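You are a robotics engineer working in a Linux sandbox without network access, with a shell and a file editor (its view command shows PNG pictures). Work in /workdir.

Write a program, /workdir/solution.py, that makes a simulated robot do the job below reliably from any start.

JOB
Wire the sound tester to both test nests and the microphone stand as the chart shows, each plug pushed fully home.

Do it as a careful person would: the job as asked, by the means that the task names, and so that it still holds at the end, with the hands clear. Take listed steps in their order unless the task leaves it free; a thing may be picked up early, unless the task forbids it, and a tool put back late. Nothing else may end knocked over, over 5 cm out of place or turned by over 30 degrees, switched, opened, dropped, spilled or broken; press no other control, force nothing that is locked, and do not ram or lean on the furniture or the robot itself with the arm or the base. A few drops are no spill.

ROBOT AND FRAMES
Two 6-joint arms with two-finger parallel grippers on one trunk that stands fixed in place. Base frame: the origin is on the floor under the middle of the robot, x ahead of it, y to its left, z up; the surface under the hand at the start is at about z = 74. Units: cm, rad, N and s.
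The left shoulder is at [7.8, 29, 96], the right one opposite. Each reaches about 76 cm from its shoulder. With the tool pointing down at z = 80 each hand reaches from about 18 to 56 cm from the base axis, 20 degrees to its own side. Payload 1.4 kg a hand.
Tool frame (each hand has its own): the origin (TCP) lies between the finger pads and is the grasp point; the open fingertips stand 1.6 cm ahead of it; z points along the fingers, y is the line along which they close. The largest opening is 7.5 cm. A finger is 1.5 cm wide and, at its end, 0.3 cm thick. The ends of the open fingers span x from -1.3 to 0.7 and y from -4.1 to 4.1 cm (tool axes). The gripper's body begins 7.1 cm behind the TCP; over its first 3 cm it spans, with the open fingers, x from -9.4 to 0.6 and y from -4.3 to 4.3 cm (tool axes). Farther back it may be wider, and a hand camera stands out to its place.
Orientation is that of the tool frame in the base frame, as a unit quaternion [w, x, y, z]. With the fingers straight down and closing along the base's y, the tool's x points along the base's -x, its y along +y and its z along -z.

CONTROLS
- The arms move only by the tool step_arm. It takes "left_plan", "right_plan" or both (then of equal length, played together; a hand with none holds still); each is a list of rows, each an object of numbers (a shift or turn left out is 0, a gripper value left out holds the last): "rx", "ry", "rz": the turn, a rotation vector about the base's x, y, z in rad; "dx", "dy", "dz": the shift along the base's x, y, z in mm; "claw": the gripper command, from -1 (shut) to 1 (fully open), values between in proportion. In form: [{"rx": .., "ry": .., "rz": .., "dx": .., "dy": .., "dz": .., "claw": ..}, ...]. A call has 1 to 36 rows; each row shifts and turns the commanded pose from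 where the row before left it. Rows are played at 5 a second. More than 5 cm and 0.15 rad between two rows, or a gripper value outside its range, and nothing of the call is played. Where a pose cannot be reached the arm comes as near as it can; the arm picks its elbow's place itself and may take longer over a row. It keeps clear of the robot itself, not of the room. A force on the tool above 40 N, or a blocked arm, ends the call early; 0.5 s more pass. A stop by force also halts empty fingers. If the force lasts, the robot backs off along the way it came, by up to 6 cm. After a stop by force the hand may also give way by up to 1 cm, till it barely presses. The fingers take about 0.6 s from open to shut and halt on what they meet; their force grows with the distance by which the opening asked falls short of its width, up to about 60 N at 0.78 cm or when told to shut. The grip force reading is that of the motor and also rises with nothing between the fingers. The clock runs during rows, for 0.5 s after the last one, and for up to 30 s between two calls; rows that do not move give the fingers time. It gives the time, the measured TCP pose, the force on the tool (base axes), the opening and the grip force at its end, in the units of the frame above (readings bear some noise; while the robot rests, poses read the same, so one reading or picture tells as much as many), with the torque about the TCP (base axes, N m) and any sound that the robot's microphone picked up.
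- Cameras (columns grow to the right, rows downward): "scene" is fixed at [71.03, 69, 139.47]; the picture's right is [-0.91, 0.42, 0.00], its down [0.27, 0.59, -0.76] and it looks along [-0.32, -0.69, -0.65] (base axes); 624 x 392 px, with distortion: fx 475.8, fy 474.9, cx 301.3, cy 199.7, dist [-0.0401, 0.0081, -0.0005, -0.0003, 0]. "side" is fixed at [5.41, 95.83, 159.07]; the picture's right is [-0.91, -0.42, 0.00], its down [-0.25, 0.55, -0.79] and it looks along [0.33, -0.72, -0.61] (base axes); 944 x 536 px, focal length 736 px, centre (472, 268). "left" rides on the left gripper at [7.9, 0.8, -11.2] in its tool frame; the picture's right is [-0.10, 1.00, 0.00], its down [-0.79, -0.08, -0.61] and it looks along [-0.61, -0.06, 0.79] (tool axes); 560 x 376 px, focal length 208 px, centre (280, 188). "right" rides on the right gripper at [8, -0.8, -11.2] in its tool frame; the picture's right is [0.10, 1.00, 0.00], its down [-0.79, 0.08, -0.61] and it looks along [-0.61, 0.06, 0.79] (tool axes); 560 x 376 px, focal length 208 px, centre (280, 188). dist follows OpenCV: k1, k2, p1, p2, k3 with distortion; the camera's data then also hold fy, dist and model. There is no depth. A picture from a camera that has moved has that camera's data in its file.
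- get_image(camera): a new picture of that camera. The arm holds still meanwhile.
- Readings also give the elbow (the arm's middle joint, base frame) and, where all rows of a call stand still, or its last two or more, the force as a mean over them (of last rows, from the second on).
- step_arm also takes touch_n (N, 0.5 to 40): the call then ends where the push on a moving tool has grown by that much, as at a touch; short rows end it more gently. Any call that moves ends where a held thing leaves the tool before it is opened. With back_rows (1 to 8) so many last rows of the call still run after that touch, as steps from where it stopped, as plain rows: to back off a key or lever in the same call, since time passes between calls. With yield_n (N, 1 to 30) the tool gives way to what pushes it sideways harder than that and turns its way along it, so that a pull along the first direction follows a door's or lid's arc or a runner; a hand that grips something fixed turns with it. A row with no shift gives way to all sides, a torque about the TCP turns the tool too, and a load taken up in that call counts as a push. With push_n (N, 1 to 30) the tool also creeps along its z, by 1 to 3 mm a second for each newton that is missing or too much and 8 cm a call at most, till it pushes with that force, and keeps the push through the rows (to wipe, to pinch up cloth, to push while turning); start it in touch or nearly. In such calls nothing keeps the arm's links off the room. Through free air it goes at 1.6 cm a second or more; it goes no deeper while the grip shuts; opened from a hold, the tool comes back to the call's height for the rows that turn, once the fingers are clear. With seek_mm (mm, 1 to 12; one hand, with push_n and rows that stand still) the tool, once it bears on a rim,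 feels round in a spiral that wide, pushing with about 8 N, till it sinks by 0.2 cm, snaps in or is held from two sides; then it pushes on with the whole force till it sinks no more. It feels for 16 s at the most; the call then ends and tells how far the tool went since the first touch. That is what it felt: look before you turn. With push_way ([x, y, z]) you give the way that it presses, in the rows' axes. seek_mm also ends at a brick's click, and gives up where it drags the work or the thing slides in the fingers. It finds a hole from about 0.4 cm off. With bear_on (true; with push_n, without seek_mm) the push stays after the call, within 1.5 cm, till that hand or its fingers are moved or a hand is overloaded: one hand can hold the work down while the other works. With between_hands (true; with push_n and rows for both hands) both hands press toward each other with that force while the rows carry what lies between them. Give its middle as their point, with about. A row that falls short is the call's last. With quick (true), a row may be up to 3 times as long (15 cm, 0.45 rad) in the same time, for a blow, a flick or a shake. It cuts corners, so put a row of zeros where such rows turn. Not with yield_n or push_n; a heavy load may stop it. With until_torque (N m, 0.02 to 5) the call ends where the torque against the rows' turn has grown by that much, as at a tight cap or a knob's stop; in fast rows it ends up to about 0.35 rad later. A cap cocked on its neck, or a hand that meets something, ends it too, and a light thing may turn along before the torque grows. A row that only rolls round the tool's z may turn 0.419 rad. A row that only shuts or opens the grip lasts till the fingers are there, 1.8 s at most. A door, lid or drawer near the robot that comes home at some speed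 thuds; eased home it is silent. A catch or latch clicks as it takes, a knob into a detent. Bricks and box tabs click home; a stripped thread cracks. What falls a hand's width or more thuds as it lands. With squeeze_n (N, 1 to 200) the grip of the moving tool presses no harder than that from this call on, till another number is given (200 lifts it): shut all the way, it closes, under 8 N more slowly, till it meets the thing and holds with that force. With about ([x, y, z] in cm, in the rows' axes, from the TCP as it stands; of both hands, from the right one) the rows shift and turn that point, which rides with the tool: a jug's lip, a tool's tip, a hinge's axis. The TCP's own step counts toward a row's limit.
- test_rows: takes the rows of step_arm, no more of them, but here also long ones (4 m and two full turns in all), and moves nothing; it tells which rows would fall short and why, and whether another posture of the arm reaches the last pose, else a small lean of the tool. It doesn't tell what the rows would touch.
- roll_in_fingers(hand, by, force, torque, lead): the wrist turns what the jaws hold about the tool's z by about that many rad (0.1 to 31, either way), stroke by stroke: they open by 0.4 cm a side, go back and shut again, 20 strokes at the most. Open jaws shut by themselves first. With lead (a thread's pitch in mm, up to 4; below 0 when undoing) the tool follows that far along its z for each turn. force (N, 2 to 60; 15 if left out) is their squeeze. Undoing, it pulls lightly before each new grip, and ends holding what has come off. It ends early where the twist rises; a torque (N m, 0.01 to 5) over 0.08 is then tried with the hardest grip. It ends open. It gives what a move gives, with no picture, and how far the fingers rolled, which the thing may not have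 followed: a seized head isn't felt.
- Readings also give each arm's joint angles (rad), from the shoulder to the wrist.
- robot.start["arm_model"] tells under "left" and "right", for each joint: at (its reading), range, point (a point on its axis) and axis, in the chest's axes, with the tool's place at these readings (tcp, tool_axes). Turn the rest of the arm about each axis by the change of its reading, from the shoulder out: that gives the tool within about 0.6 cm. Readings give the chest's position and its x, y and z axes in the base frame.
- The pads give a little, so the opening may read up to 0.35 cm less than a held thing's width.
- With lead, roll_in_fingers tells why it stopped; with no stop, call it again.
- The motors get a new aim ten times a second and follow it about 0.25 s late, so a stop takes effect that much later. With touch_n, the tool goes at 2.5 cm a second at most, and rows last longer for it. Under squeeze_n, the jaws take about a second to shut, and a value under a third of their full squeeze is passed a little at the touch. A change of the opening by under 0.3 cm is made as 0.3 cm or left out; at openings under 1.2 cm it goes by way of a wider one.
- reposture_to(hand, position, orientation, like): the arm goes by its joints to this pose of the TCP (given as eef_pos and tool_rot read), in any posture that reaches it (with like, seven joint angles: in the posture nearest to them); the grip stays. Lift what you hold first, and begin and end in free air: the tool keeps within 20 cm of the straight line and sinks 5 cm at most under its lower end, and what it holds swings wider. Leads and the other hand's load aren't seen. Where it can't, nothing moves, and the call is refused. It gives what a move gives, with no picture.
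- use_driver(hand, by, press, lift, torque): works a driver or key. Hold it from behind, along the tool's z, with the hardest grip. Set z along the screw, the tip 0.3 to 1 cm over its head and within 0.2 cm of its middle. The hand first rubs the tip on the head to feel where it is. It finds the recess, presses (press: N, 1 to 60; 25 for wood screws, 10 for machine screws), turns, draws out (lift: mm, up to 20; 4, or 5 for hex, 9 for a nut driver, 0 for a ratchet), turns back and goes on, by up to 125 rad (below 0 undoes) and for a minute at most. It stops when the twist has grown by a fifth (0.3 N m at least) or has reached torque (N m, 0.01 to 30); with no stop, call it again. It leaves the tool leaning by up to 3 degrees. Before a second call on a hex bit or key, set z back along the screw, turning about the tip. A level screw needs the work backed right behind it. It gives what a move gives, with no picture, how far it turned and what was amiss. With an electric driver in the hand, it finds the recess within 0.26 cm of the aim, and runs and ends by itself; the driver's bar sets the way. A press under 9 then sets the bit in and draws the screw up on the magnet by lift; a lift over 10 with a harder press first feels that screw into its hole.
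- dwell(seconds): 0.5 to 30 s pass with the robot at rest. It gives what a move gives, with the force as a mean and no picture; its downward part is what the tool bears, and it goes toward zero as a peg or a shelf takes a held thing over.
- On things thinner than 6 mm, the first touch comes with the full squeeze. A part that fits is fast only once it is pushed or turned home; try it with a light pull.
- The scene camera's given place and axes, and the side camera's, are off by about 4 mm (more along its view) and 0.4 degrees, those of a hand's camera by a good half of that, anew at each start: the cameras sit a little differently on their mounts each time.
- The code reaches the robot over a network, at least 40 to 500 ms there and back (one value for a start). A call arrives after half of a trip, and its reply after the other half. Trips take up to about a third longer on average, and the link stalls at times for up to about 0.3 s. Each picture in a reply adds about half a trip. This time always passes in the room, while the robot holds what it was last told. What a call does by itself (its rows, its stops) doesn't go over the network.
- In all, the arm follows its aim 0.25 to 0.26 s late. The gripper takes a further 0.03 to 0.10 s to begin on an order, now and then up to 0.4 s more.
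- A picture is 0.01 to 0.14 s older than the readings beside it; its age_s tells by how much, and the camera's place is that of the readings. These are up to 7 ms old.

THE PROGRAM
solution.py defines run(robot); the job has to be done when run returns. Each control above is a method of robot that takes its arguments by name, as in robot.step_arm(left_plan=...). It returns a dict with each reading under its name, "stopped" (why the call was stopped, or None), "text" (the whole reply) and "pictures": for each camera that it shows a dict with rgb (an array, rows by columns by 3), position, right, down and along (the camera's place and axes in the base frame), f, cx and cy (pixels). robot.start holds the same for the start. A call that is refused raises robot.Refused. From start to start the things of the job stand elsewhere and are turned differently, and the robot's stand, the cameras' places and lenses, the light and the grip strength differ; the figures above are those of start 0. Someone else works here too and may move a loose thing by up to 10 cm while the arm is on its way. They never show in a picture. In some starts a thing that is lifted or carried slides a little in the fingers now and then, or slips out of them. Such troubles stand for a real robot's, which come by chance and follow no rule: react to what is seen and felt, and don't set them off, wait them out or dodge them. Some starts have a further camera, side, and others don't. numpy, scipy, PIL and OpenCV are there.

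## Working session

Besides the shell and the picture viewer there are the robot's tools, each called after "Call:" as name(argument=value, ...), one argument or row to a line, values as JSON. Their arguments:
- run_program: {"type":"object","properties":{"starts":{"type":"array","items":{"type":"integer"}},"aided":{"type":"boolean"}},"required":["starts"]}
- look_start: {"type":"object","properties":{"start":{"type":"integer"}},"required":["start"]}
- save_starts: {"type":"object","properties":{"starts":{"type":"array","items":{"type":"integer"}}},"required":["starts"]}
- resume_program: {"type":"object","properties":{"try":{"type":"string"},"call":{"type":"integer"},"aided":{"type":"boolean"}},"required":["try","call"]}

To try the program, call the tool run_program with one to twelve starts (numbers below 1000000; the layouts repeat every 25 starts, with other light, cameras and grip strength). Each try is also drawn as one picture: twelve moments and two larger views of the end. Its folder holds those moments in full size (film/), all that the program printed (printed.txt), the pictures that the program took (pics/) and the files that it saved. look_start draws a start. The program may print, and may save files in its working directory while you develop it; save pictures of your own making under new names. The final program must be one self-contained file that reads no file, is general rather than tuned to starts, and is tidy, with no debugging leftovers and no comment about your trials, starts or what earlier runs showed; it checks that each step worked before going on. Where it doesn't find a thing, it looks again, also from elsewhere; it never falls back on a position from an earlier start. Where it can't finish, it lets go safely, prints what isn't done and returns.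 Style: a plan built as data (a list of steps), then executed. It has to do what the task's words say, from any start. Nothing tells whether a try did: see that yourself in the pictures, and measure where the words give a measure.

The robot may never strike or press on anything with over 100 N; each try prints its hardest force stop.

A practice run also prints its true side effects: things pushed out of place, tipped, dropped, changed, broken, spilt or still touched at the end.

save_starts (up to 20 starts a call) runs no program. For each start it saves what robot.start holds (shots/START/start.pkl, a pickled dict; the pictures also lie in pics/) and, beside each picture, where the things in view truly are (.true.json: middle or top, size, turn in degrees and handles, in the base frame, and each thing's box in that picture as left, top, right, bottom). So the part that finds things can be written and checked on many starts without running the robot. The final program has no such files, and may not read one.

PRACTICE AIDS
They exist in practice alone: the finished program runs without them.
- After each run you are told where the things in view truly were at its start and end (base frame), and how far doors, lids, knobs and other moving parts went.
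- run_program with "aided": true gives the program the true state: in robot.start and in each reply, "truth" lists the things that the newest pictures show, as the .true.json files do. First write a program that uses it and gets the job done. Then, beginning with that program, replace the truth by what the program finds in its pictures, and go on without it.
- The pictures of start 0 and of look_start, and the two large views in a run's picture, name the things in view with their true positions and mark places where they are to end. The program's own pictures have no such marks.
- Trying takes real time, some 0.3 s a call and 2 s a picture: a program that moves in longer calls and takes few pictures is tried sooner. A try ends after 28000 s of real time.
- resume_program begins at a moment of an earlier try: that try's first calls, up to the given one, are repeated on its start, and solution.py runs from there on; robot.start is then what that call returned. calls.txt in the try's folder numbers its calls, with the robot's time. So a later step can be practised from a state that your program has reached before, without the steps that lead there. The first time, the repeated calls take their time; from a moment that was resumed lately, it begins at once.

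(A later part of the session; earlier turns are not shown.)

View /workdir/tmp/m.png

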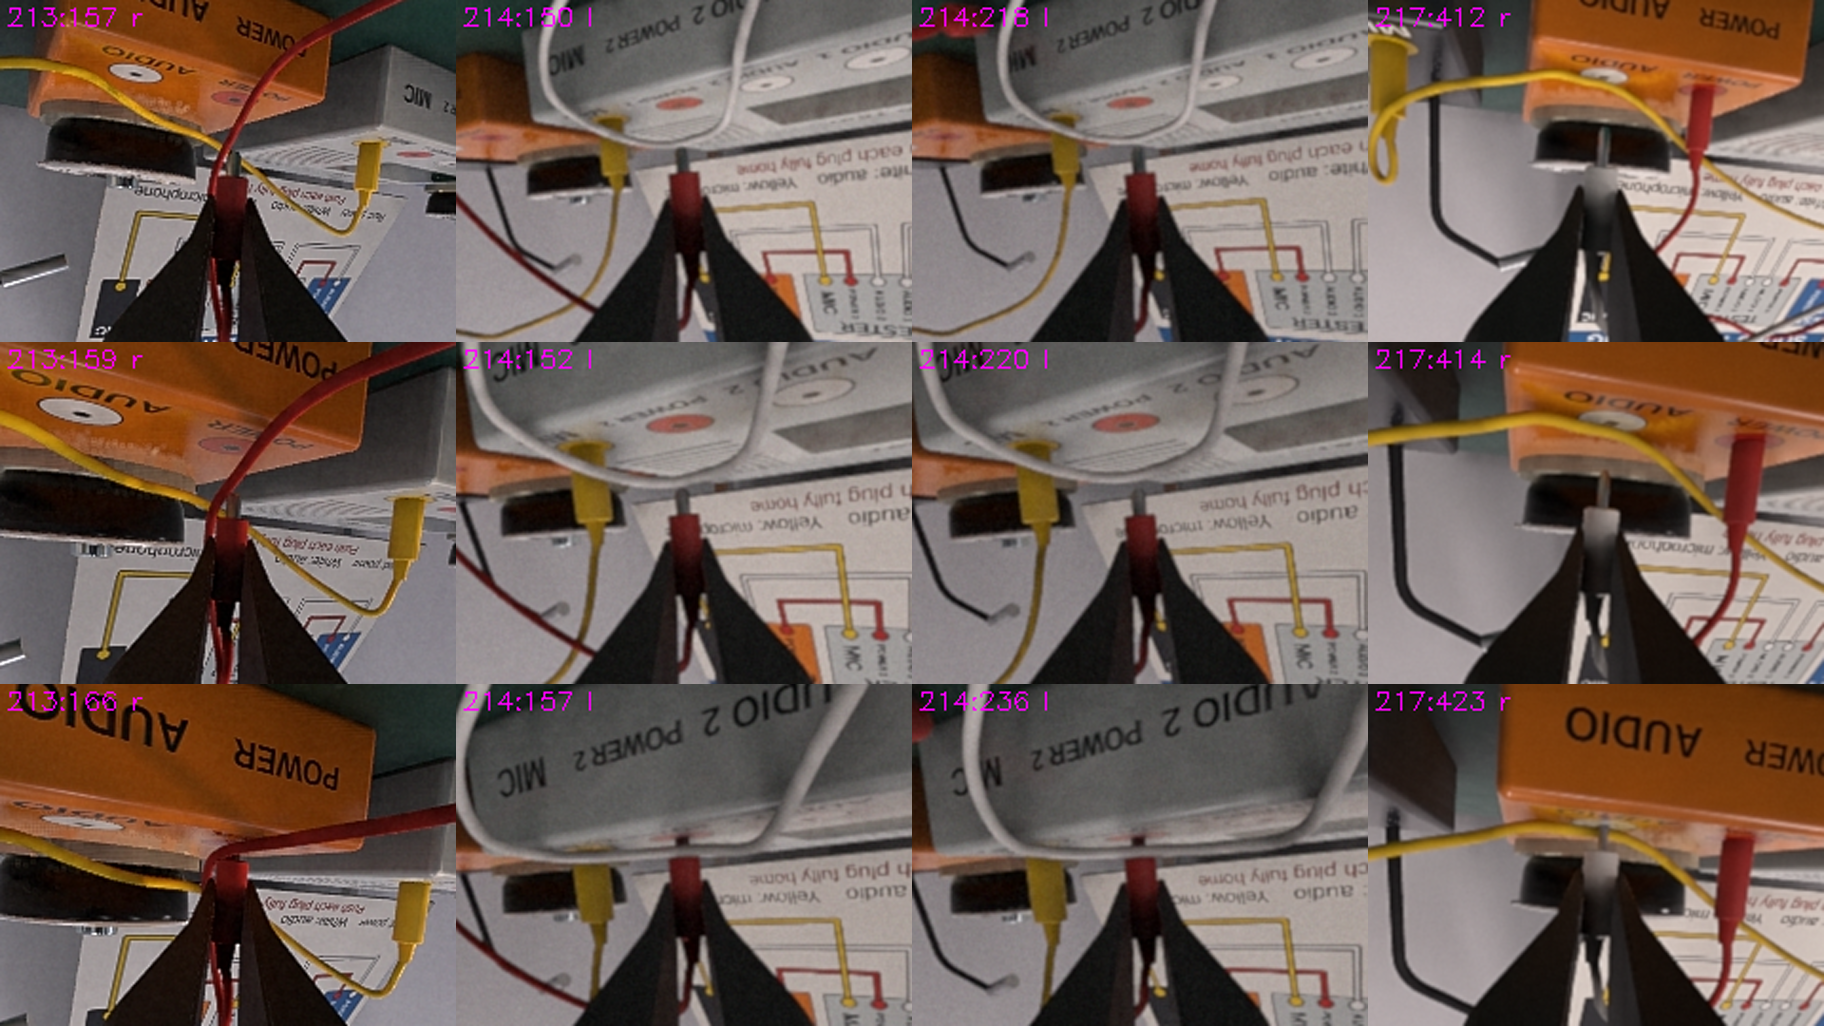

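```bash
cd /workdir; wc -l src/*; cat src/10_base.py src/60_job.py
```

```text
   47 src/10_base.py
   91 src/20_view.py
  202 src/30_station.py
  207 src/35_plugs.py
  114 src/37_leads.py
  176 src/40_arm.py
  133 src/50_motion.py
   63 src/55_grips.py
  286 src/58_insertion.py
  360 src/60_job.py
 1679 total
import itertools
import re
from dataclasses import dataclass, replace
from functools import partial

import cv2
import numpy as np
from scipy import ndimage
from scipy.spatial.transform import Rotation

HANDS = ("left", "right")
UP = np.array([0.0, 0.0, 1.0])


class Setback(Exception):
    """A step didn't work and has to be tried afresh."""


class Stopped(Setback):
    """A move ended before its last row."""


def turn(vector):
    return cv2.Rodrigues(np.asarray(vector, float))[0]


def turn_between(start, end):
    return Rotation.from_matrix(end @ start.T).as_rotvec()


def unit(v):
    return v / np.maximum(np.linalg.norm(v, axis=-1, keepdims=True), 1e-9)


def wrap(angle):
    return (angle + np.pi) % (2 * np.pi) - np.pi


def heading(angle):
    return np.array([np.cos(angle), np.sin(angle), 0.0])


def tool_axes(yaw, pitch):
    """Fingers down, leant forward by pitch, then turned about the vertical by yaw."""
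    return turn([0, 0, yaw]) @ turn([0, -pitch, 0]) @ np.diag([-1.0, 1.0, -1.0])




# ---------------------------------------------------------------- the job

LOOKOUTS = [(-19, 14, 21), (-19, -20, 21), (-14, -3, 17), (-24, -3, 18), (-16, 28, 19), (-16, -35, 19)]


class Job(Rig):
    def __init__(self, robot):
        super().__init__(robot)
        self.leads = [Lead(sockets) for sockets in CHART]
        self.views = []  # of the bench as it is now
        self.busy = None  # the arm that is down among the leads
        self.refuge = None  # where the plug that it holds can be laid down
        self.fixed_cameras = [name for name in robot.start["pictures"] if name not in HANDS]

    # ------------------------------------------------------------ getting about

    def travel(self, arm, p, R, opening=OPEN):
        """Take a hand to a pose over the top of everything, after clearing the other out of its way."""
        other = self.arms[arm.side > 0]
        if arm.side * (min(p[1], arm.pose[0][1], key=lambda y: arm.side * y) - other.pose[0][1]) < 30:
            self.park(other)
        now, axes = arm.pose
        floor = ground_height(now) + 14
        self.move(arm, *[(now + UP * (floor - now[2]), axes)] * int(now[2] < floor - 2),
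                  *[(p + UP * (14 - p[2]), R)] * int(p[2] < 12), (p, R), opening=opening)

    def park(self, arm):
        p = arm.from_base(np.array([24.0, arm.side * 38, BENCH + 24]))
        now, axes = arm.pose
        if np.linalg.norm(now - p) > 3:
            self.move(arm, (now + UP * max(14 - now[2], 0), axes), (p, tool_axes(arm.errors[9] + arm.side * 0.3, 0)))

    def arms_near(self, point):
        return sorted(self.arms, key=lambda arm: abs(wrap(arm.bearing(point) - arm.errors[9])))

    def look_from(self, place, pitches=(-0.1, 0.1, 0.3), arm=None):
        p = np.array(place, float)
        arm = arm or self.arms_near(p)[0]
        poses = [(p, tool_axes(0, pitch)) for pitch in pitches]
        self.travel(arm, *next((pose for pose in poses if arm.reaches(pose)), poses[-1]))
        return self.look(arm)

    # ------------------------------------------------------------ finding things

    def locate_station(self):
        pictures = self.robot.start["pictures"]
        for arm in self.arms:
            arm.fit_mount(pictures[arm.name])
        for reach in (None, 24, 36):
            if reach:
                for arm in self.arms:
                    self.move(arm, (np.array([reach, arm.side * (60 - reach), BENCH + 24]), tool_axes(0, 0.2)))
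                pictures = {name: self.picture(name) for name in pictures}
            views = [View(pictures[name]) for name in self.fixed_cameras]
            views += [arm.own_view(pictures[arm.name]) for arm in self.arms]
            base = next((base for base in map(find_station, views) if base is not None), None)
            if base is not None:
                self.views = []
                for arm in self.arms:
                    arm.errors[6:] = base
                    self.views.append(arm.own_view(pictures[arm.name]))
                    arm.locate(self.views[-1])
                self.follow_leads([plug for view in self.views for plug in find_plugs(view)])
                return True
        return False

    def calibrate(self, arm):
        """Learn the arm's errors from a view of the station with the hand held as for plugging."""
        y = (arm.from_base(np.array([45.0, arm.side * 18, 0]))[1] - 3 + arm.side * 14) / 2
        self.travel(arm, np.array([-9, y, 16.0]), tool_axes(0, 1.0), opening=7.5)
        arm.fit_mount(self.picture(arm.name))
        return self.look(arm).quality > 0.58 or self.look_from((-14, y, 17), (0.5,), arm).quality > 0.58

    def follow_leads(self, plugs, colours=()):
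        """Update the leads of each colour that is seen in full, and of these colours anyway; gives the former."""
        whole = set()
        for colour in PLUG_RADIUS:
            leads = [lead for lead in self.leads if lead.colour == colour]
            shares = share_out(leads, distinct(plug for plug in plugs if plug.colour == colour)[:6])
            if all(plug and plug.score > SURE for share in shares for plug in share):
                whole.add(colour)
            if colour in whole or colour in colours:
                for lead, share in zip(leads, shares):
                    lead.loose = [new or old and replace(old, score=0.0) for old, new in zip(lead.loose, share)]
        return whole

    def survey(self, *wanted):
        """Look over the bench, from more and more places, till the loose ends of the wanted leads are found."""
        colours, plugs, self.views = {lead.colour for lead in wanted}, [], []
        for place in sorted(LOOKOUTS[:2], key=lambda place: abs(place[1] - wanted[0].place[1])) + LOOKOUTS[2:]:
            self.views.append(self.look_from(place))
            plugs += find_plugs(self.views[-1])
            if colours <= self.follow_leads(plugs):
                break
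        else:
            self.follow_leads(plugs, colours)
        log('  survey', len(self.views), [round(v.quality, 2) for v in self.views], check_leads(self))  #D

    def inspect(self, lead, end):
        """Look at a lying plug from both sides, as a stiff cable may hold its rear up."""
        plug = lead.loose[end]
        above = np.r_[plug.middle[:2], 12.0]
        arm = self.arms_near(above)[0]
        places = [np.minimum(above + [2, 0, 0] + aside * plug.aside, [-13, 99, 99]) for aside in (-10, 10)]
        places.sort(key=lambda place: np.linalg.norm(place - arm.pose[0]))
        views = [self.look_from(place, arm=arm) for place in places]
        sightings = [sighting(view, plug) for view in views]
        if all(sightings):
            lead.loose[end] = in_depth(views, sightings)
        self.views += views
        log('   inspect', [round(v.quality, 2) for v in views], [bool(s) for s in sightings], check_plug(lead.loose[end]))  #D

    def emptied(self, lead):
        """Those of the lead's seated sockets that look empty from two sides."""
        empty = list(lead.seated)
        for aside in (0, 5):
            if empty:
                view = self.look_from((-12, lead.place[1] - aside * np.sign(lead.place[1]), 13), (0.65,))
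                log('  final', lead.sockets, '#%d %.2f' % (SPY.pic, view.quality), [round(hole_contrast(view, s), 2) for s in empty])  #D
                empty = [socket for socket in empty if view.quality > 0.58 and hole_contrast(view, socket) > 0.42]
        return empty

    def check_sockets(self):
        """If a plug was heard to pop out unbidden, find it and count it as loose again; True if all are still in."""
        lost = [(lead, socket) for lead in self.leads if "pop" in self.heard for socket in self.emptied(lead)]
        for lead, socket in lost:
            lead.seated.remove(socket)
            lead.stuck.discard(socket)
            lead.loose.append(None)
        return not lost

    # ------------------------------------------------------------ handling plugs

    @property
    def seated(self):
        return [socket for lead in self.leads for socket in lead.seated]

    def begin_handling(self, arm, p, R):
        self.park(self.arms[arm.side > 0])
        self.travel(arm, p, R)
        self.busy = arm

    def touch_down(self, arm, p, R, opening):
        """Feel for the bench with the fingertips, then rise to the pose if that is higher."""
        low = p - max(p[2] + (FINGER[:2] @ R[2]).min() - 0.1, 0) * UP
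        self.move(arm, (p + 1.3 * UP, R), speed=2, within=0.15, opening=opening)
        self.press(arm, [(low + height * UP, R) for height in (0.9, 0.6, 0.3, 0.0, -0.25)], [0, 0, 0, 1, 3])
        log('    contact', arm.pose[0] - low, SPY.last[arm.name + '_force'], 'rise %.2f open %.2f' % (p[2] - low[2], arm.opening))  #D
        if np.linalg.norm((arm.pose[0] - p).clip([-np.inf, -np.inf, 0])) > 0.9:
            raise Setback("the fingers can't get down to the plug")
        if p[2] > arm.pose[0][2] + 0.35:
            self.move(arm, (p - 0.1 * UP, R), speed=0.3, free=False)
        else:
            self.press(arm, [arm.pose], [1])

    def pick(self, arm, grip, lead, end):
        """Take an end of a lead from where it lies, and lift it."""
        p, R = grip.pose(lead.loose[end])
        self.begin_handling(arm, p + 5 * UP, R)
        plug = sighting(self.look(arm), lead.loose[end])
        if not plug or not grip.fits(arm, plug, self.seated, 0.01):
            raise Setback("the plug isn't where it was")
        lead.loose[end] = plug
        log('    above', check_plug(plug), 'crowd %.2f' % crowding(self.views, plug))  #D
        room = 1.1 if crowding(self.views, plug) < 0.08 else 0.4
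        self.touch_down(arm, *grip.pose(plug), 2 * PLUG_RADIUS[plug.colour] + room)
        self.take_hold(arm, in_fingers(plug, *arm.pose))
        p, R = arm.pose
        self.move(arm, (p + 7 * UP, R), speed=1.5)
        arm.check_hold()

    def put_down(self, arm, spot):
        """Lay the held plug on a spot, and rise."""
        x, y, _ = -spot.way * np.sign(arm.held.way[0])
        R = tool_axes(np.arctan2(y, x), 0)
        p = spot.middle - R @ arm.held.middle
        p[2] = max(FINGER[0, 2], arm.held.tip[2] + 0.3, arm.held.at(-4)[2] + 0.3) + 0.2
        self.move(arm, (p + 5 * UP, R), (p + UP, R), speed=2)
        self.press(arm, [(p + height * UP, R) for height in (0.5, 0.0)], [0, 0])
        self.let_go(arm)
        self.move(arm, (p + 7 * UP, R), speed=2, free=False)

    def arms_for(self, socket):
        """The arms that can work at a socket, the nearer first."""
        near, far = self.arms_near(socket_place(socket))
        work = Socket(self, far, socket)
        return [near, far] if abs(wrap(work.bearing - far.errors[9])) < 0.68 and work.in_reach() else [near]

    def spot_for(self, lead, plug, arm, pin_ahead, next_arm):
        """Where an arm can lay down a plug so that the next can take it from straight above; None if nowhere."""
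        return next((spot for spot in free_spots(self.views, lead, plug)[:2000]
                     if Grip(0, pin_ahead).fits(arm, spot, self.seated)
                     and Grip(0).fits(next_arm, spot, self.seated, 0.25)), None)

    def ways_to_fetch(self, lead, socket):
        """The ways to take up a loose end of the lead for the socket, the best first."""
        arms, side = self.arms_for(socket), np.sign(socket_place(socket)[1] - lead.place[1])

        def cost(way):
            earlier = [old for old in lead.tried if np.linalg.norm(old.place - way.place) < 1.5]
            return (6 * max(crowding(self.views, lead.loose[way.end]), 0.1) - 0.03 * side * way.place[1]
                    + abs(way.grip.pitch + 0.05) + 0.4 * (way.arm is not arms[0]) + 2 * (not way.onward)
                    + way.grip.pin_ahead + sum(1 + 4 * ((old.arm, old.grip) == (way.arm, way.grip)) for old in earlier))

        return sorted((Fetch(end, arm, grip, plug.middle, arm in arms and not grip.pin_ahead and grip.pitch < 0.4)
                       for (end, plug), arm, grip in itertools.product(enumerate(lead.loose), self.arms, GRIPS)
                       if plug and plug.score > 0 and grip.fits(arm, plug, self.seated, 0.1)), key=cost)

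    def advance(self, lead):
        """Get one more end of the lead home, or at least to a better place; False if none can be taken up."""
        self.survey(lead)
        y = np.mean([plug.middle[1] for plug in lead.loose if plug] or lead.place[1])
        socket = min(set(lead.sockets) - set(lead.seated), key=lambda name: abs(socket_place(name)[1] - y))
        log('== %s t=%.0f' % (socket, SPY.time), 'crowd', np.array([crowding(self.views, p) for p in lead.loose if p]))  #D
        for way in self.ways_to_fetch(lead, socket)[:8]:
            spot = self.spot_for(lead, lead.loose[way.end], way.arm, way.grip.pin_ahead, self.arms_for(socket)[0])
            if way.onward or spot:
                break
        else:
            return False
        lead.tried.append(way)
        self.inspect(lead, way.end)
        log('   roll' if way.onward else '   relocate', way.arm.name, '%.1f' % way.grip.pitch, way.grip.pin_ahead, check_plug(lead.loose[way.end]), *(['->', spot.nose, spot.way] if spot and not way.onward else []))  #D
        self.refuge = spot or lead.loose[way.end]
        self.pick(way.arm, way.grip, lead, way.end)
        lead.loose[way.end] = self.refuge
        if way.onward and way.arm.held.middle[2] < 1.5:
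            work = Socket(self, way.arm, socket)
            if not work.has_slant:
                work.give_slant(lead, y, self.seated)
            work.approach()
            lead.failures[socket] += 1
            if not work.plug_in(lead.failures[socket] - 1):
                lead.stuck.add(socket)
            lead.failures[socket] = 0
            lead.seated.append(socket)
            del lead.loose[way.end]
            way.arm.held = None
            work.retreat()
        else:
            self.put_down(way.arm, self.refuge)
        return True

    def lay_out_anew(self, lead):
        """Unplug a lead whose other end is out of sight or reach, hoist it clear, and lay it on the open bench."""
        socket = lead.seated[0]
        arm = self.arms_for(socket)[0]
        y = np.clip(arm.from_base(np.array([30.0, arm.side * 18, 0]))[1], -20, 14)
        radius = PLUG_RADIUS[lead.colour]
        self.refuge = Plug(lead.colour, np.array([-24, y + arm.side * 12, radius]), heading(np.pi - arm.side * 0.8), 1.0)
        log('== unplug', socket)  #D
        self.begin_handling(arm, socket_place(socket) + [-14, 0, 9], tool_axes(0, 0.5))
        Socket(self, arm, socket).unplug()
        lead.seated, lead.stuck, lead.loose = [], set(), [self.refuge, None]
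        hanging = tool_axes(0, 0.9)
        self.move(arm, (socket_place(socket) + [-6, 0, 36], hanging), (np.array([-22, y - arm.side * 8, 40]), hanging), speed=2)
        self.put_down(arm, self.refuge)

    def rise(self, arm):
        p, R = arm.pose
        self.move(arm, (p + UP * max(ground_height(p, 4.0) + 8 - p[2], 0), R), speed=1, free=False)

    def recover(self):
        """Free the busy hand, lay down what it still holds, and bring each command back in step with its arm."""
        def works(action, *details):
            try:
                action(arm, *details)
            except (Setback, self.robot.Refused) as trouble:
                print(f"{arm.name} arm: {trouble}")
                log('   TEXT recover', action.__name__, trouble)  #D
                return False
            return True

        for arm in self.arms:
            if arm is self.busy:
                if not works(self.rise) or arm.holds():
                    works(self.back_out)
                if arm.holds():
                    works(self.put_down, self.refuge)
                works(self.let_go)
                works(self.rise)
            works(self.settle)

    def attempt(self, action, lead):
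        """Do something to a lead, and recover from a setback in it; False if there was no way to begin."""
        self.busy = None
        try:
            return action(lead)
        except Setback as trouble:
            print(f"{lead.colour} lead: {trouble}")
            log('   SETBACK', trouble)  #D
            self.recover()
            return True

    def persist(self, lead, tries):
        for _ in range(tries):
            if not lead.loose or not self.attempt(self.advance, lead):
                break

    def join(self, lead, anew):
        """Bring both ends of a lead home; with anew, lay it out afresh if its second end can't be brought there."""
        self.persist(lead, 3 if lead.seated else 7)
        if anew and lead.loose and lead.seated:
            self.attempt(self.lay_out_anew, lead)
            self.persist(lead, 7)
        return not lead.loose and not lead.stuck

    def find_leads(self):
        self.survey(*self.leads)
        return True

    def clear(self, arm):
        self.park(arm)
        return arm.held is None


# ---------------------------------------------------------------- the plan

@dataclass
class Step:
    what: str
    action: partial  # tells whether it has worked
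    vital: bool = False


def make_plan(job):
    def wiring(anew):
        return [*[Step("join {} to {}".format(*lead.sockets), partial(job.join, lead, anew)) for lead in job.leads],
                Step("have all plugs stay in their sockets", partial(job.check_sockets))]

    return [
        Step("find the tester", partial(job.locate_station), vital=True),
        *[Step(f"calibrate the {arm.name} arm", partial(job.calibrate, arm)) for arm in job.arms],
        Step("find the leads", partial(job.find_leads)),
        *wiring(anew=False),
        *wiring(anew=True),  # the later rounds only make up for what is missing
        *wiring(anew=True),
        *wiring(anew=False),
        *[Step(f"take the {arm.name} hand clear", partial(job.clear, arm)) for arm in job.arms],
    ]


def run(robot):
    robot = spy(robot)  #D
    job, done = Job(robot), {}
    for step in make_plan(job):
        try:
            done[step.what] = step.action()
        except (Setback, robot.Refused) as trouble:
            print(f"{step.what}: {trouble}")
            log('   SETBACK', step.what, trouble)  #D
            done[step.what] = False
            job.recover()
        if step.vital and not done[step.what]:
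            break
    missing = [what for what, worked in done.items() if not worked]
    print("Not done: " + "; ".join(missing) if missing else "All leads are plugged in.")
    finish(job)  #D
```

```bash
cd /workdir; cat src/58_insertion.py
```

```text
# ---------------------------------------------------------------- plugging in

SLANT = np.radians(30)  # of a plug in the fingers: when it is upright, the hand and its camera then clear the bench
LEAST_SLANT = np.radians(25.5)
FINGER_BACK = np.array([-1.9, 0, 0.07])  # a point on the fingers' sloping back edge
OFF_FINGER_BACK = np.array([-0.749, 0, 0.663])
EDGE_PITCH = {"red": 0.38, "white": 0.3, "yellow": 0.05}  # of the hand, at which a slanted pin still clears the bench
STANDBY = (-6, 0, 4)  # the offset at which a plug is turned upright


class Socket:
    """An arm's work at a socket.

    Offsets are those of the held pin's tip from the socket: ahead in the arm's plane, aside, and up."""

    SHIFTS = np.arange(-1.0, 1.2, 0.025)
    AIMS = np.arange(-1.2, 1.21, 0.025)

    def __init__(self, rig, arm, name):
        self.rig, self.arm, self.name = rig, arm, name
        self.colour, self.place = SOCKETS[name][2], socket_place(name)
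        self.bearing, self.edge = arm.bearing(self.place), self.place + [FRONT, 0, 0]
        self.axes = np.array([heading(self.bearing), heading(self.bearing + np.pi / 2), UP])
        self.home = -PIN_LENGTH[self.colour] * UP
        self.picked = arm.held or self.slanted(0.9 * UP, SLANT)
        self.expect(self.picked)

    @property
    def snapped(self):
        return "snap" in self.rig.heard

    @property
    def has_slant(self):
        return -self.held.dip > LEAST_SLANT + 0.02

    def slanted(self, middle, slant):
        way = np.array([np.cos(slant), 0, np.sin(slant)])
        return Plug(self.colour, middle + way * BODY_LENGTH / 2, way)

    def expect(self, held):
        """Take this as the plug's pose in the tool's frame."""
        self.held = self.expected = held
        self.shift, self.corners = 0.0, [np.zeros(1)]  #D
        self.R = tool_axes(self.bearing, np.pi / 2 - max(-held.dip, LEAST_SLANT))

    def pose(self, offset, R=None):
        R = self.R if R is None else R
        return self.place + np.asarray(offset) @ self.axes - R @ self.held.tip, R

    def offset(self, pose=None):
        p, R = pose or self.arm.pose
        return self.axes @ (p + R @ self.held.tip - self.place)

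    def over_edge(self, height, edge=None):
        """The pose with the backs of the fingers so high over a place on a box's front edge."""
        edge = self.edge if edge is None else edge
        for_reach = np.interp(np.linalg.norm(self.arm.from_shoulder(edge)), (46.3, 53.3), (0.05, 0.26))
        R = tool_axes(0, max(EDGE_PITCH[self.colour], for_reach))
        return edge - R @ (FINGER_BACK + height * UP), R

    def in_reach(self):
        return self.arm.reaches(self.pose((0, 0, 1))) and self.arm.reaches(self.over_edge(3))

    def before_edge(self, gap, aside):
        return self.edge + [-gap, aside, 5], tool_axes(self.bearing / 2, 0.35)

    def true_pose(self, force=0.0):
        """A new view, and the tool's pose as it shows it, else as the joints do."""
        view = self.rig.look(self.arm, loaded=force > 0)
        self.arm.check_hold()
        return view, self.arm.pose_in(view) if view.quality > 0.58 else (self.arm.pose[0] + UP * 0.025 * force, self.arm.pose[1])

    def look(self, force=0.0):
        """The offset, after allowing for how far the plug has slid along in the fingers."""
        view, pose = self.true_pose(force)
        if not force:
            evidence = rear_corners(view, self.arm.mount, self.expected, self.SHIFTS)
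            self.shift, self.corners = self.SHIFTS[evidence.argmax()], [10 * evidence]  #D
            if evidence.max() > 0.6:
                self.held = replace(self.expected, nose=self.expected.at(self.SHIFTS[evidence.argmax()]))
        log('      F%2d q%.2f' % (force, view.quality), 'seen', self.offset(pose), check_held(self, view))  #D
        return self.offset(pose)

    def tilted(self, edge, gap):
        """The picked plug's pose once the box's edge has lifted it, up to this place and gap under the fingers."""
        (x, _, depth), before = self.picked.middle, -self.picked.dip
        slant = 0.34 + 0.168 * depth - 0.087 * edge[2] + 0.12 * max(before, 0) - 0.4 * max(gap - 0.13, 0)
        depth = 0.65 + 0.68 * depth + 0.3 * before - 0.8 * PLUG_RADIUS[self.colour]
        return self.slanted(np.array([x, 0, depth]), max(slant, -self.held.dip))

    def tilt_on_edge(self, aside):
        """Tilt the plug in a light hold: the box's edge lifts its rear till the fingers land on the edge too.

        The hand comes from so far aside, which draws a loop of the cable from under the fingers."""
        self.rig.move(self.arm, self.before_edge(11, aside), *[self.before_edge(6, aside / 5)] * bool(aside),
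                      self.over_edge(3.4), speed=2.5)
        self.true_pose()
        in_hand(self.rig, self.arm, self.held, 'before', self.edge, aside)  #D
        self.rig.move(self.arm, self.over_edge(2.5), speed=1, within=0.12)
        self.rig.grip(self.arm, 0, squeeze=3)
        for heights, forces in ((np.linspace(2.2, -0.2, 13), np.linspace(0, 4, 13)), ([-0.2] * 3, [5, 6.5, 8])):
            self.rig.press(self.arm, [self.over_edge(height) for height in heights], forces, FINGER_BACK,
                           tool_axes(0, EDGE_PITCH[self.colour])[:, 2])
            p, R = self.true_pose(forces[-1])[1]
            edge = (self.edge - p) @ R
            gap = (edge - FINGER_BACK) @ OFF_FINGER_BACK
            held = self.tilted(edge, gap)
            in_hand(self.rig, self.arm, held, 'pressed', self.edge, gap)  #D
            landed = gap < 0.2 and (edge[2] < 0.3 or -held.dip > LEAST_SLANT)
            if landed:
                break
        self.rig.grip(self.arm, 0)
        self.expect(held)
        self.arm.held = held
        return landed or gap < 0.4 and self.has_slant

    def give_slant(self, lead, y, seated):
        """Tilt the plug at one edge after another till it has its slant; the lead lies at this y."""
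        for trial in range(4):
            self.edge = next((edge for edge in lead.edges(self.name, seated)
                              if self.arm.reaches(self.over_edge(3, edge), 0.01)), self.edge)
            tilted = self.tilt_on_edge(lead.sides(self.edge, y)[trial])
            if not (tilted and abs(self.edge - self.place)[1] < 1 and self.lift_off()):
                self.rig.back_out(self.arm)
            if tilted:
                return
            lead.blocked.append(self.edge)
        raise Setback("the plug won't tilt in the fingers")

    def lift_off(self):
        """Rise from the edge and lean the hand back in stages; False if a cable over the gripper holds it down."""
        try:
            self.rig.move(self.arm, self.over_edge(3.5), speed=1, free=False)
            for pose in glide(self.arm, self.arm.pose, self.pose(STANDBY), 2.5)[1:-2:2]:
                self.rig.move(self.arm, pose, speed=2.5, free=False)
        except Stopped:
            log('   TEXT hooked')  #D
            return False
        return True

    def approach(self):
        """Bring the plug upright over the socket."""
        if np.linalg.norm((self.offset() - STANDBY)[:2]) > 6:
            self.rig.move(self.arm, (self.place + [-15, 0, 5], tool_axes(self.bearing / 2, 0.35)), speed=2.5)
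        self.rig.move(self.arm, self.pose(STANDBY), speed=2.5)
        self.look()
        in_hand(self.rig, self.arm, self.expected, 'after')  #D
        self.rig.move(self.arm, self.pose((0, 0, 1.6)), speed=1.5)
        self.look()
        if (self.held.nose - FINGER[0]) @ self.held.way < 0.05:
            raise Setback("the plug is held too near its nose")

    def sweep(self, start, end):
        """Draw the pin over the box's top beside the socket, to clear away a cable that lies there."""
        self.rig.move(self.arm, self.pose((start, 0.8, 1.6)), self.pose((start, 0.8, 0.3)), speed=1)
        aheads = np.r_[start, np.linspace(start, end, 16)]
        self.rig.press(self.arm, [self.pose((ahead, 0.8, 0)) for ahead in aheads], 0.5 + 0 * aheads, self.held.tip)
        self.rig.move(self.arm, self.pose((end, 0.8, 3)), self.pose((0, 0, 3)), self.pose((0, 0, 1.6)), speed=1)
        self.look()

    def line_up(self, ahead):
        """Bring the tip just over the socket. Sideways it is moved by the wrist, as the first joint has play."""
        aside = self.offset()[1]
        self.rig.move(self.arm, self.pose((ahead, aside if abs(aside) < 0.4 else 0, 0.9)), speed=1)
        for _ in range(4):
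            aside = self.look()[1]
            if abs(aside) < 0.06:
                break
            _, R, J = self.arm.truly(self.arm.q)
            twists = np.c_[np.r_[-aside * self.axes[1], 0, 0, 0], np.r_[np.cross(R @ self.held.tip, UP), UP]]
            for_shift, for_turn = np.linalg.solve(J, twists)[0]
            self.R = turn(UP * np.clip(-for_shift / for_turn, -0.04, 0.04)) @ self.R
            self.rig.move(self.arm, self.pose((ahead, 0, self.offset()[2] - 0.1)))
        self.rig.move(self.arm, self.pose((ahead, self.offset()[1], 0.25)), speed=0.5)

    def push(self, offset, forces, rock=0.0):
        """Press at this offset with these forces in turn, then rock the plug about its tip by so many rad."""
        lean = 0.35 * np.clip((forces[-1] - 12) / 16, 0, 1)
        tilts = [np.array([min(rock, 0.03) * np.sin(3 * angle), rock * np.sin(angle), 0]) @ self.axes
                 for angle in np.arange(1, 12 * (rock > 0)) * np.pi / 6]
        poses = [self.pose(offset, turn(tilt) @ self.R) for tilt in [0 * UP] * len(forces) + tilts + [0 * UP]]
        try:
            self.rig.press(self.arm, poses, np.pad(forces, (0, len(tilts) + 1), "edge"), self.held.tip,
                           unit(lean * self.axes[0] - UP))
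        except Stopped as stop:
            print(stop)

    def find_hole(self):
        """Set the tip down at the likeliest places in turn till it sinks in; gives the offset there."""
        belief = np.exp(-0.5 * (self.AIMS / 0.18) ** 2) + 0.1 * np.exp(-0.5 * (self.AIMS / 0.45) ** 2)
        for _ in range(14):
            ahead = self.AIMS[ndimage.gaussian_filter1d(belief, 4).argmax()]
            self.line_up(ahead)
            offset = self.offset() * [0, 1, 0] + [ahead, 0, -0.2]
            log('     peck %.2f from' % ahead, self.offset())  #D
            self.push(offset, [0, 2, 4, 6])
            seen = self.look(6)
            if 0.1 < -seen[2] < 0.35:
                self.push(offset + [0, 0, -0.2], [8, 10], 0.025)
                seen = self.look(10)
            if -seen[2] >= 0.35:
                return np.r_[seen[0], self.offset()[1], seen[2]]
            belief = belief * (1 - 0.9 * np.exp(-((self.AIMS - seen[0]) / 0.16) ** 4 - (seen[1] / 0.16) ** 2))
            self.push(self.offset() * [1, 1, 0], [3, 0])
            self.rig.move(self.arm, self.pose(self.offset() * [1, 1, 0] + [0, 0, 1.3]), speed=0.7, free=False)
        raise Setback("the pin doesn't find the hole")

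    def bear(self, offset, force, rock):
        """Push the plug down the hole at this offset, or pull it up; gives how far it went."""
        ahead, _, height = self.offset()
        self.push([(ahead + offset[0]) / 2, offset[1], height - 0.15 * np.sign(force)], [0.9 * force, force], rock)
        log('      push %d' % force, self.offset(), (self.axes @ SPY.last[self.arm.name + '_force']).round())  #D
        return abs(height - self.offset()[2])

    def ease(self, offset, force):
        self.push(np.r_[offset[:2], self.offset()[2] + 0.015 * force], [0.6 * force, 0.3 * force, 0])

    def push_home(self, offset):
        """Push harder and harder till the plug snaps in, then rock it onto its seat."""
        force = 9
        for _ in range(20):
            sunk = self.bear(offset, force, np.interp(force, (12, 15, 21), (0, 0.035, 0.09)))
            if self.snapped or force > 29:
                break
            force += 3 * (sunk < 0.3)
        log('     snapped', self.snapped, force)  #D
        if self.snapped:
            force = np.clip(force, 18, 21)
            for share in (0.85, 1):
                self.bear(offset, share * force, 0.045)
        self.ease(offset, force)

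    def draw_out(self):
        """Pull harder and harder till the plug comes up with the hand; False if it stays."""
        start = self.offset()
        for force in range(6, 34, 3):
            self.bear(start, -force, np.interp(force, (15, 21), (0, 0.06)))
            if self.offset()[2] > start[2] + 0.04 * force + 0.7:
                self.rig.move(self.arm, self.pose((0, 0, 3)), speed=1, free=False)
                return self.arm.holds()
        self.ease(start, -force)
        return False

    def take_standing(self):
        """Take hold of the plug that stands in the socket."""
        self.expect(self.slanted(0.9 * UP, SLANT))
        for offset in ([-5, 0, 2], [-2.5, 0, 0.5]):
            self.rig.move(self.arm, self.pose(self.home + offset), speed=2, within=0.2)
            self.rig.look(self.arm)
        self.rig.move(self.arm, self.pose(self.home + [0, 0, 0.1]), speed=0.7, within=0.2)
        self.rig.take_hold(self.arm, self.held)

    def leave(self):
        self.rig.let_go(self.arm)
        self.rig.move(self.arm, self.pose(self.offset() + [-5, 0, 2]), speed=1.5, free=False)

    def plug_in(self, failures):
        """Push the plug into the socket, after so many failures; False if it sticks without having snapped in."""
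        if failures:
            self.sweep(*((2.2, -4.5) if failures % 2 else (-2.4, 3.2)))
        self.rig.heard.discard("snap")
        self.push_home(self.find_hole())
        if not self.snapped:
            if self.draw_out():
                raise Setback("the plug doesn't snap in")
            self.leave()
            self.take_standing()
            self.push_home(self.offset())
        return self.snapped

    def unplug(self):
        heard = set(self.rig.heard)
        self.take_standing()
        if not self.draw_out():
            self.leave()
            self.take_standing()
            self.push_home(self.offset())
            self.leave()
            raise Setback("the plug doesn't come out")
        self.rig.heard = heard

    def retreat(self):
        self.leave()
        self.rig.move(self.arm, self.pose((-14, 0, 8), tool_axes(self.bearing, 0.5)))
```

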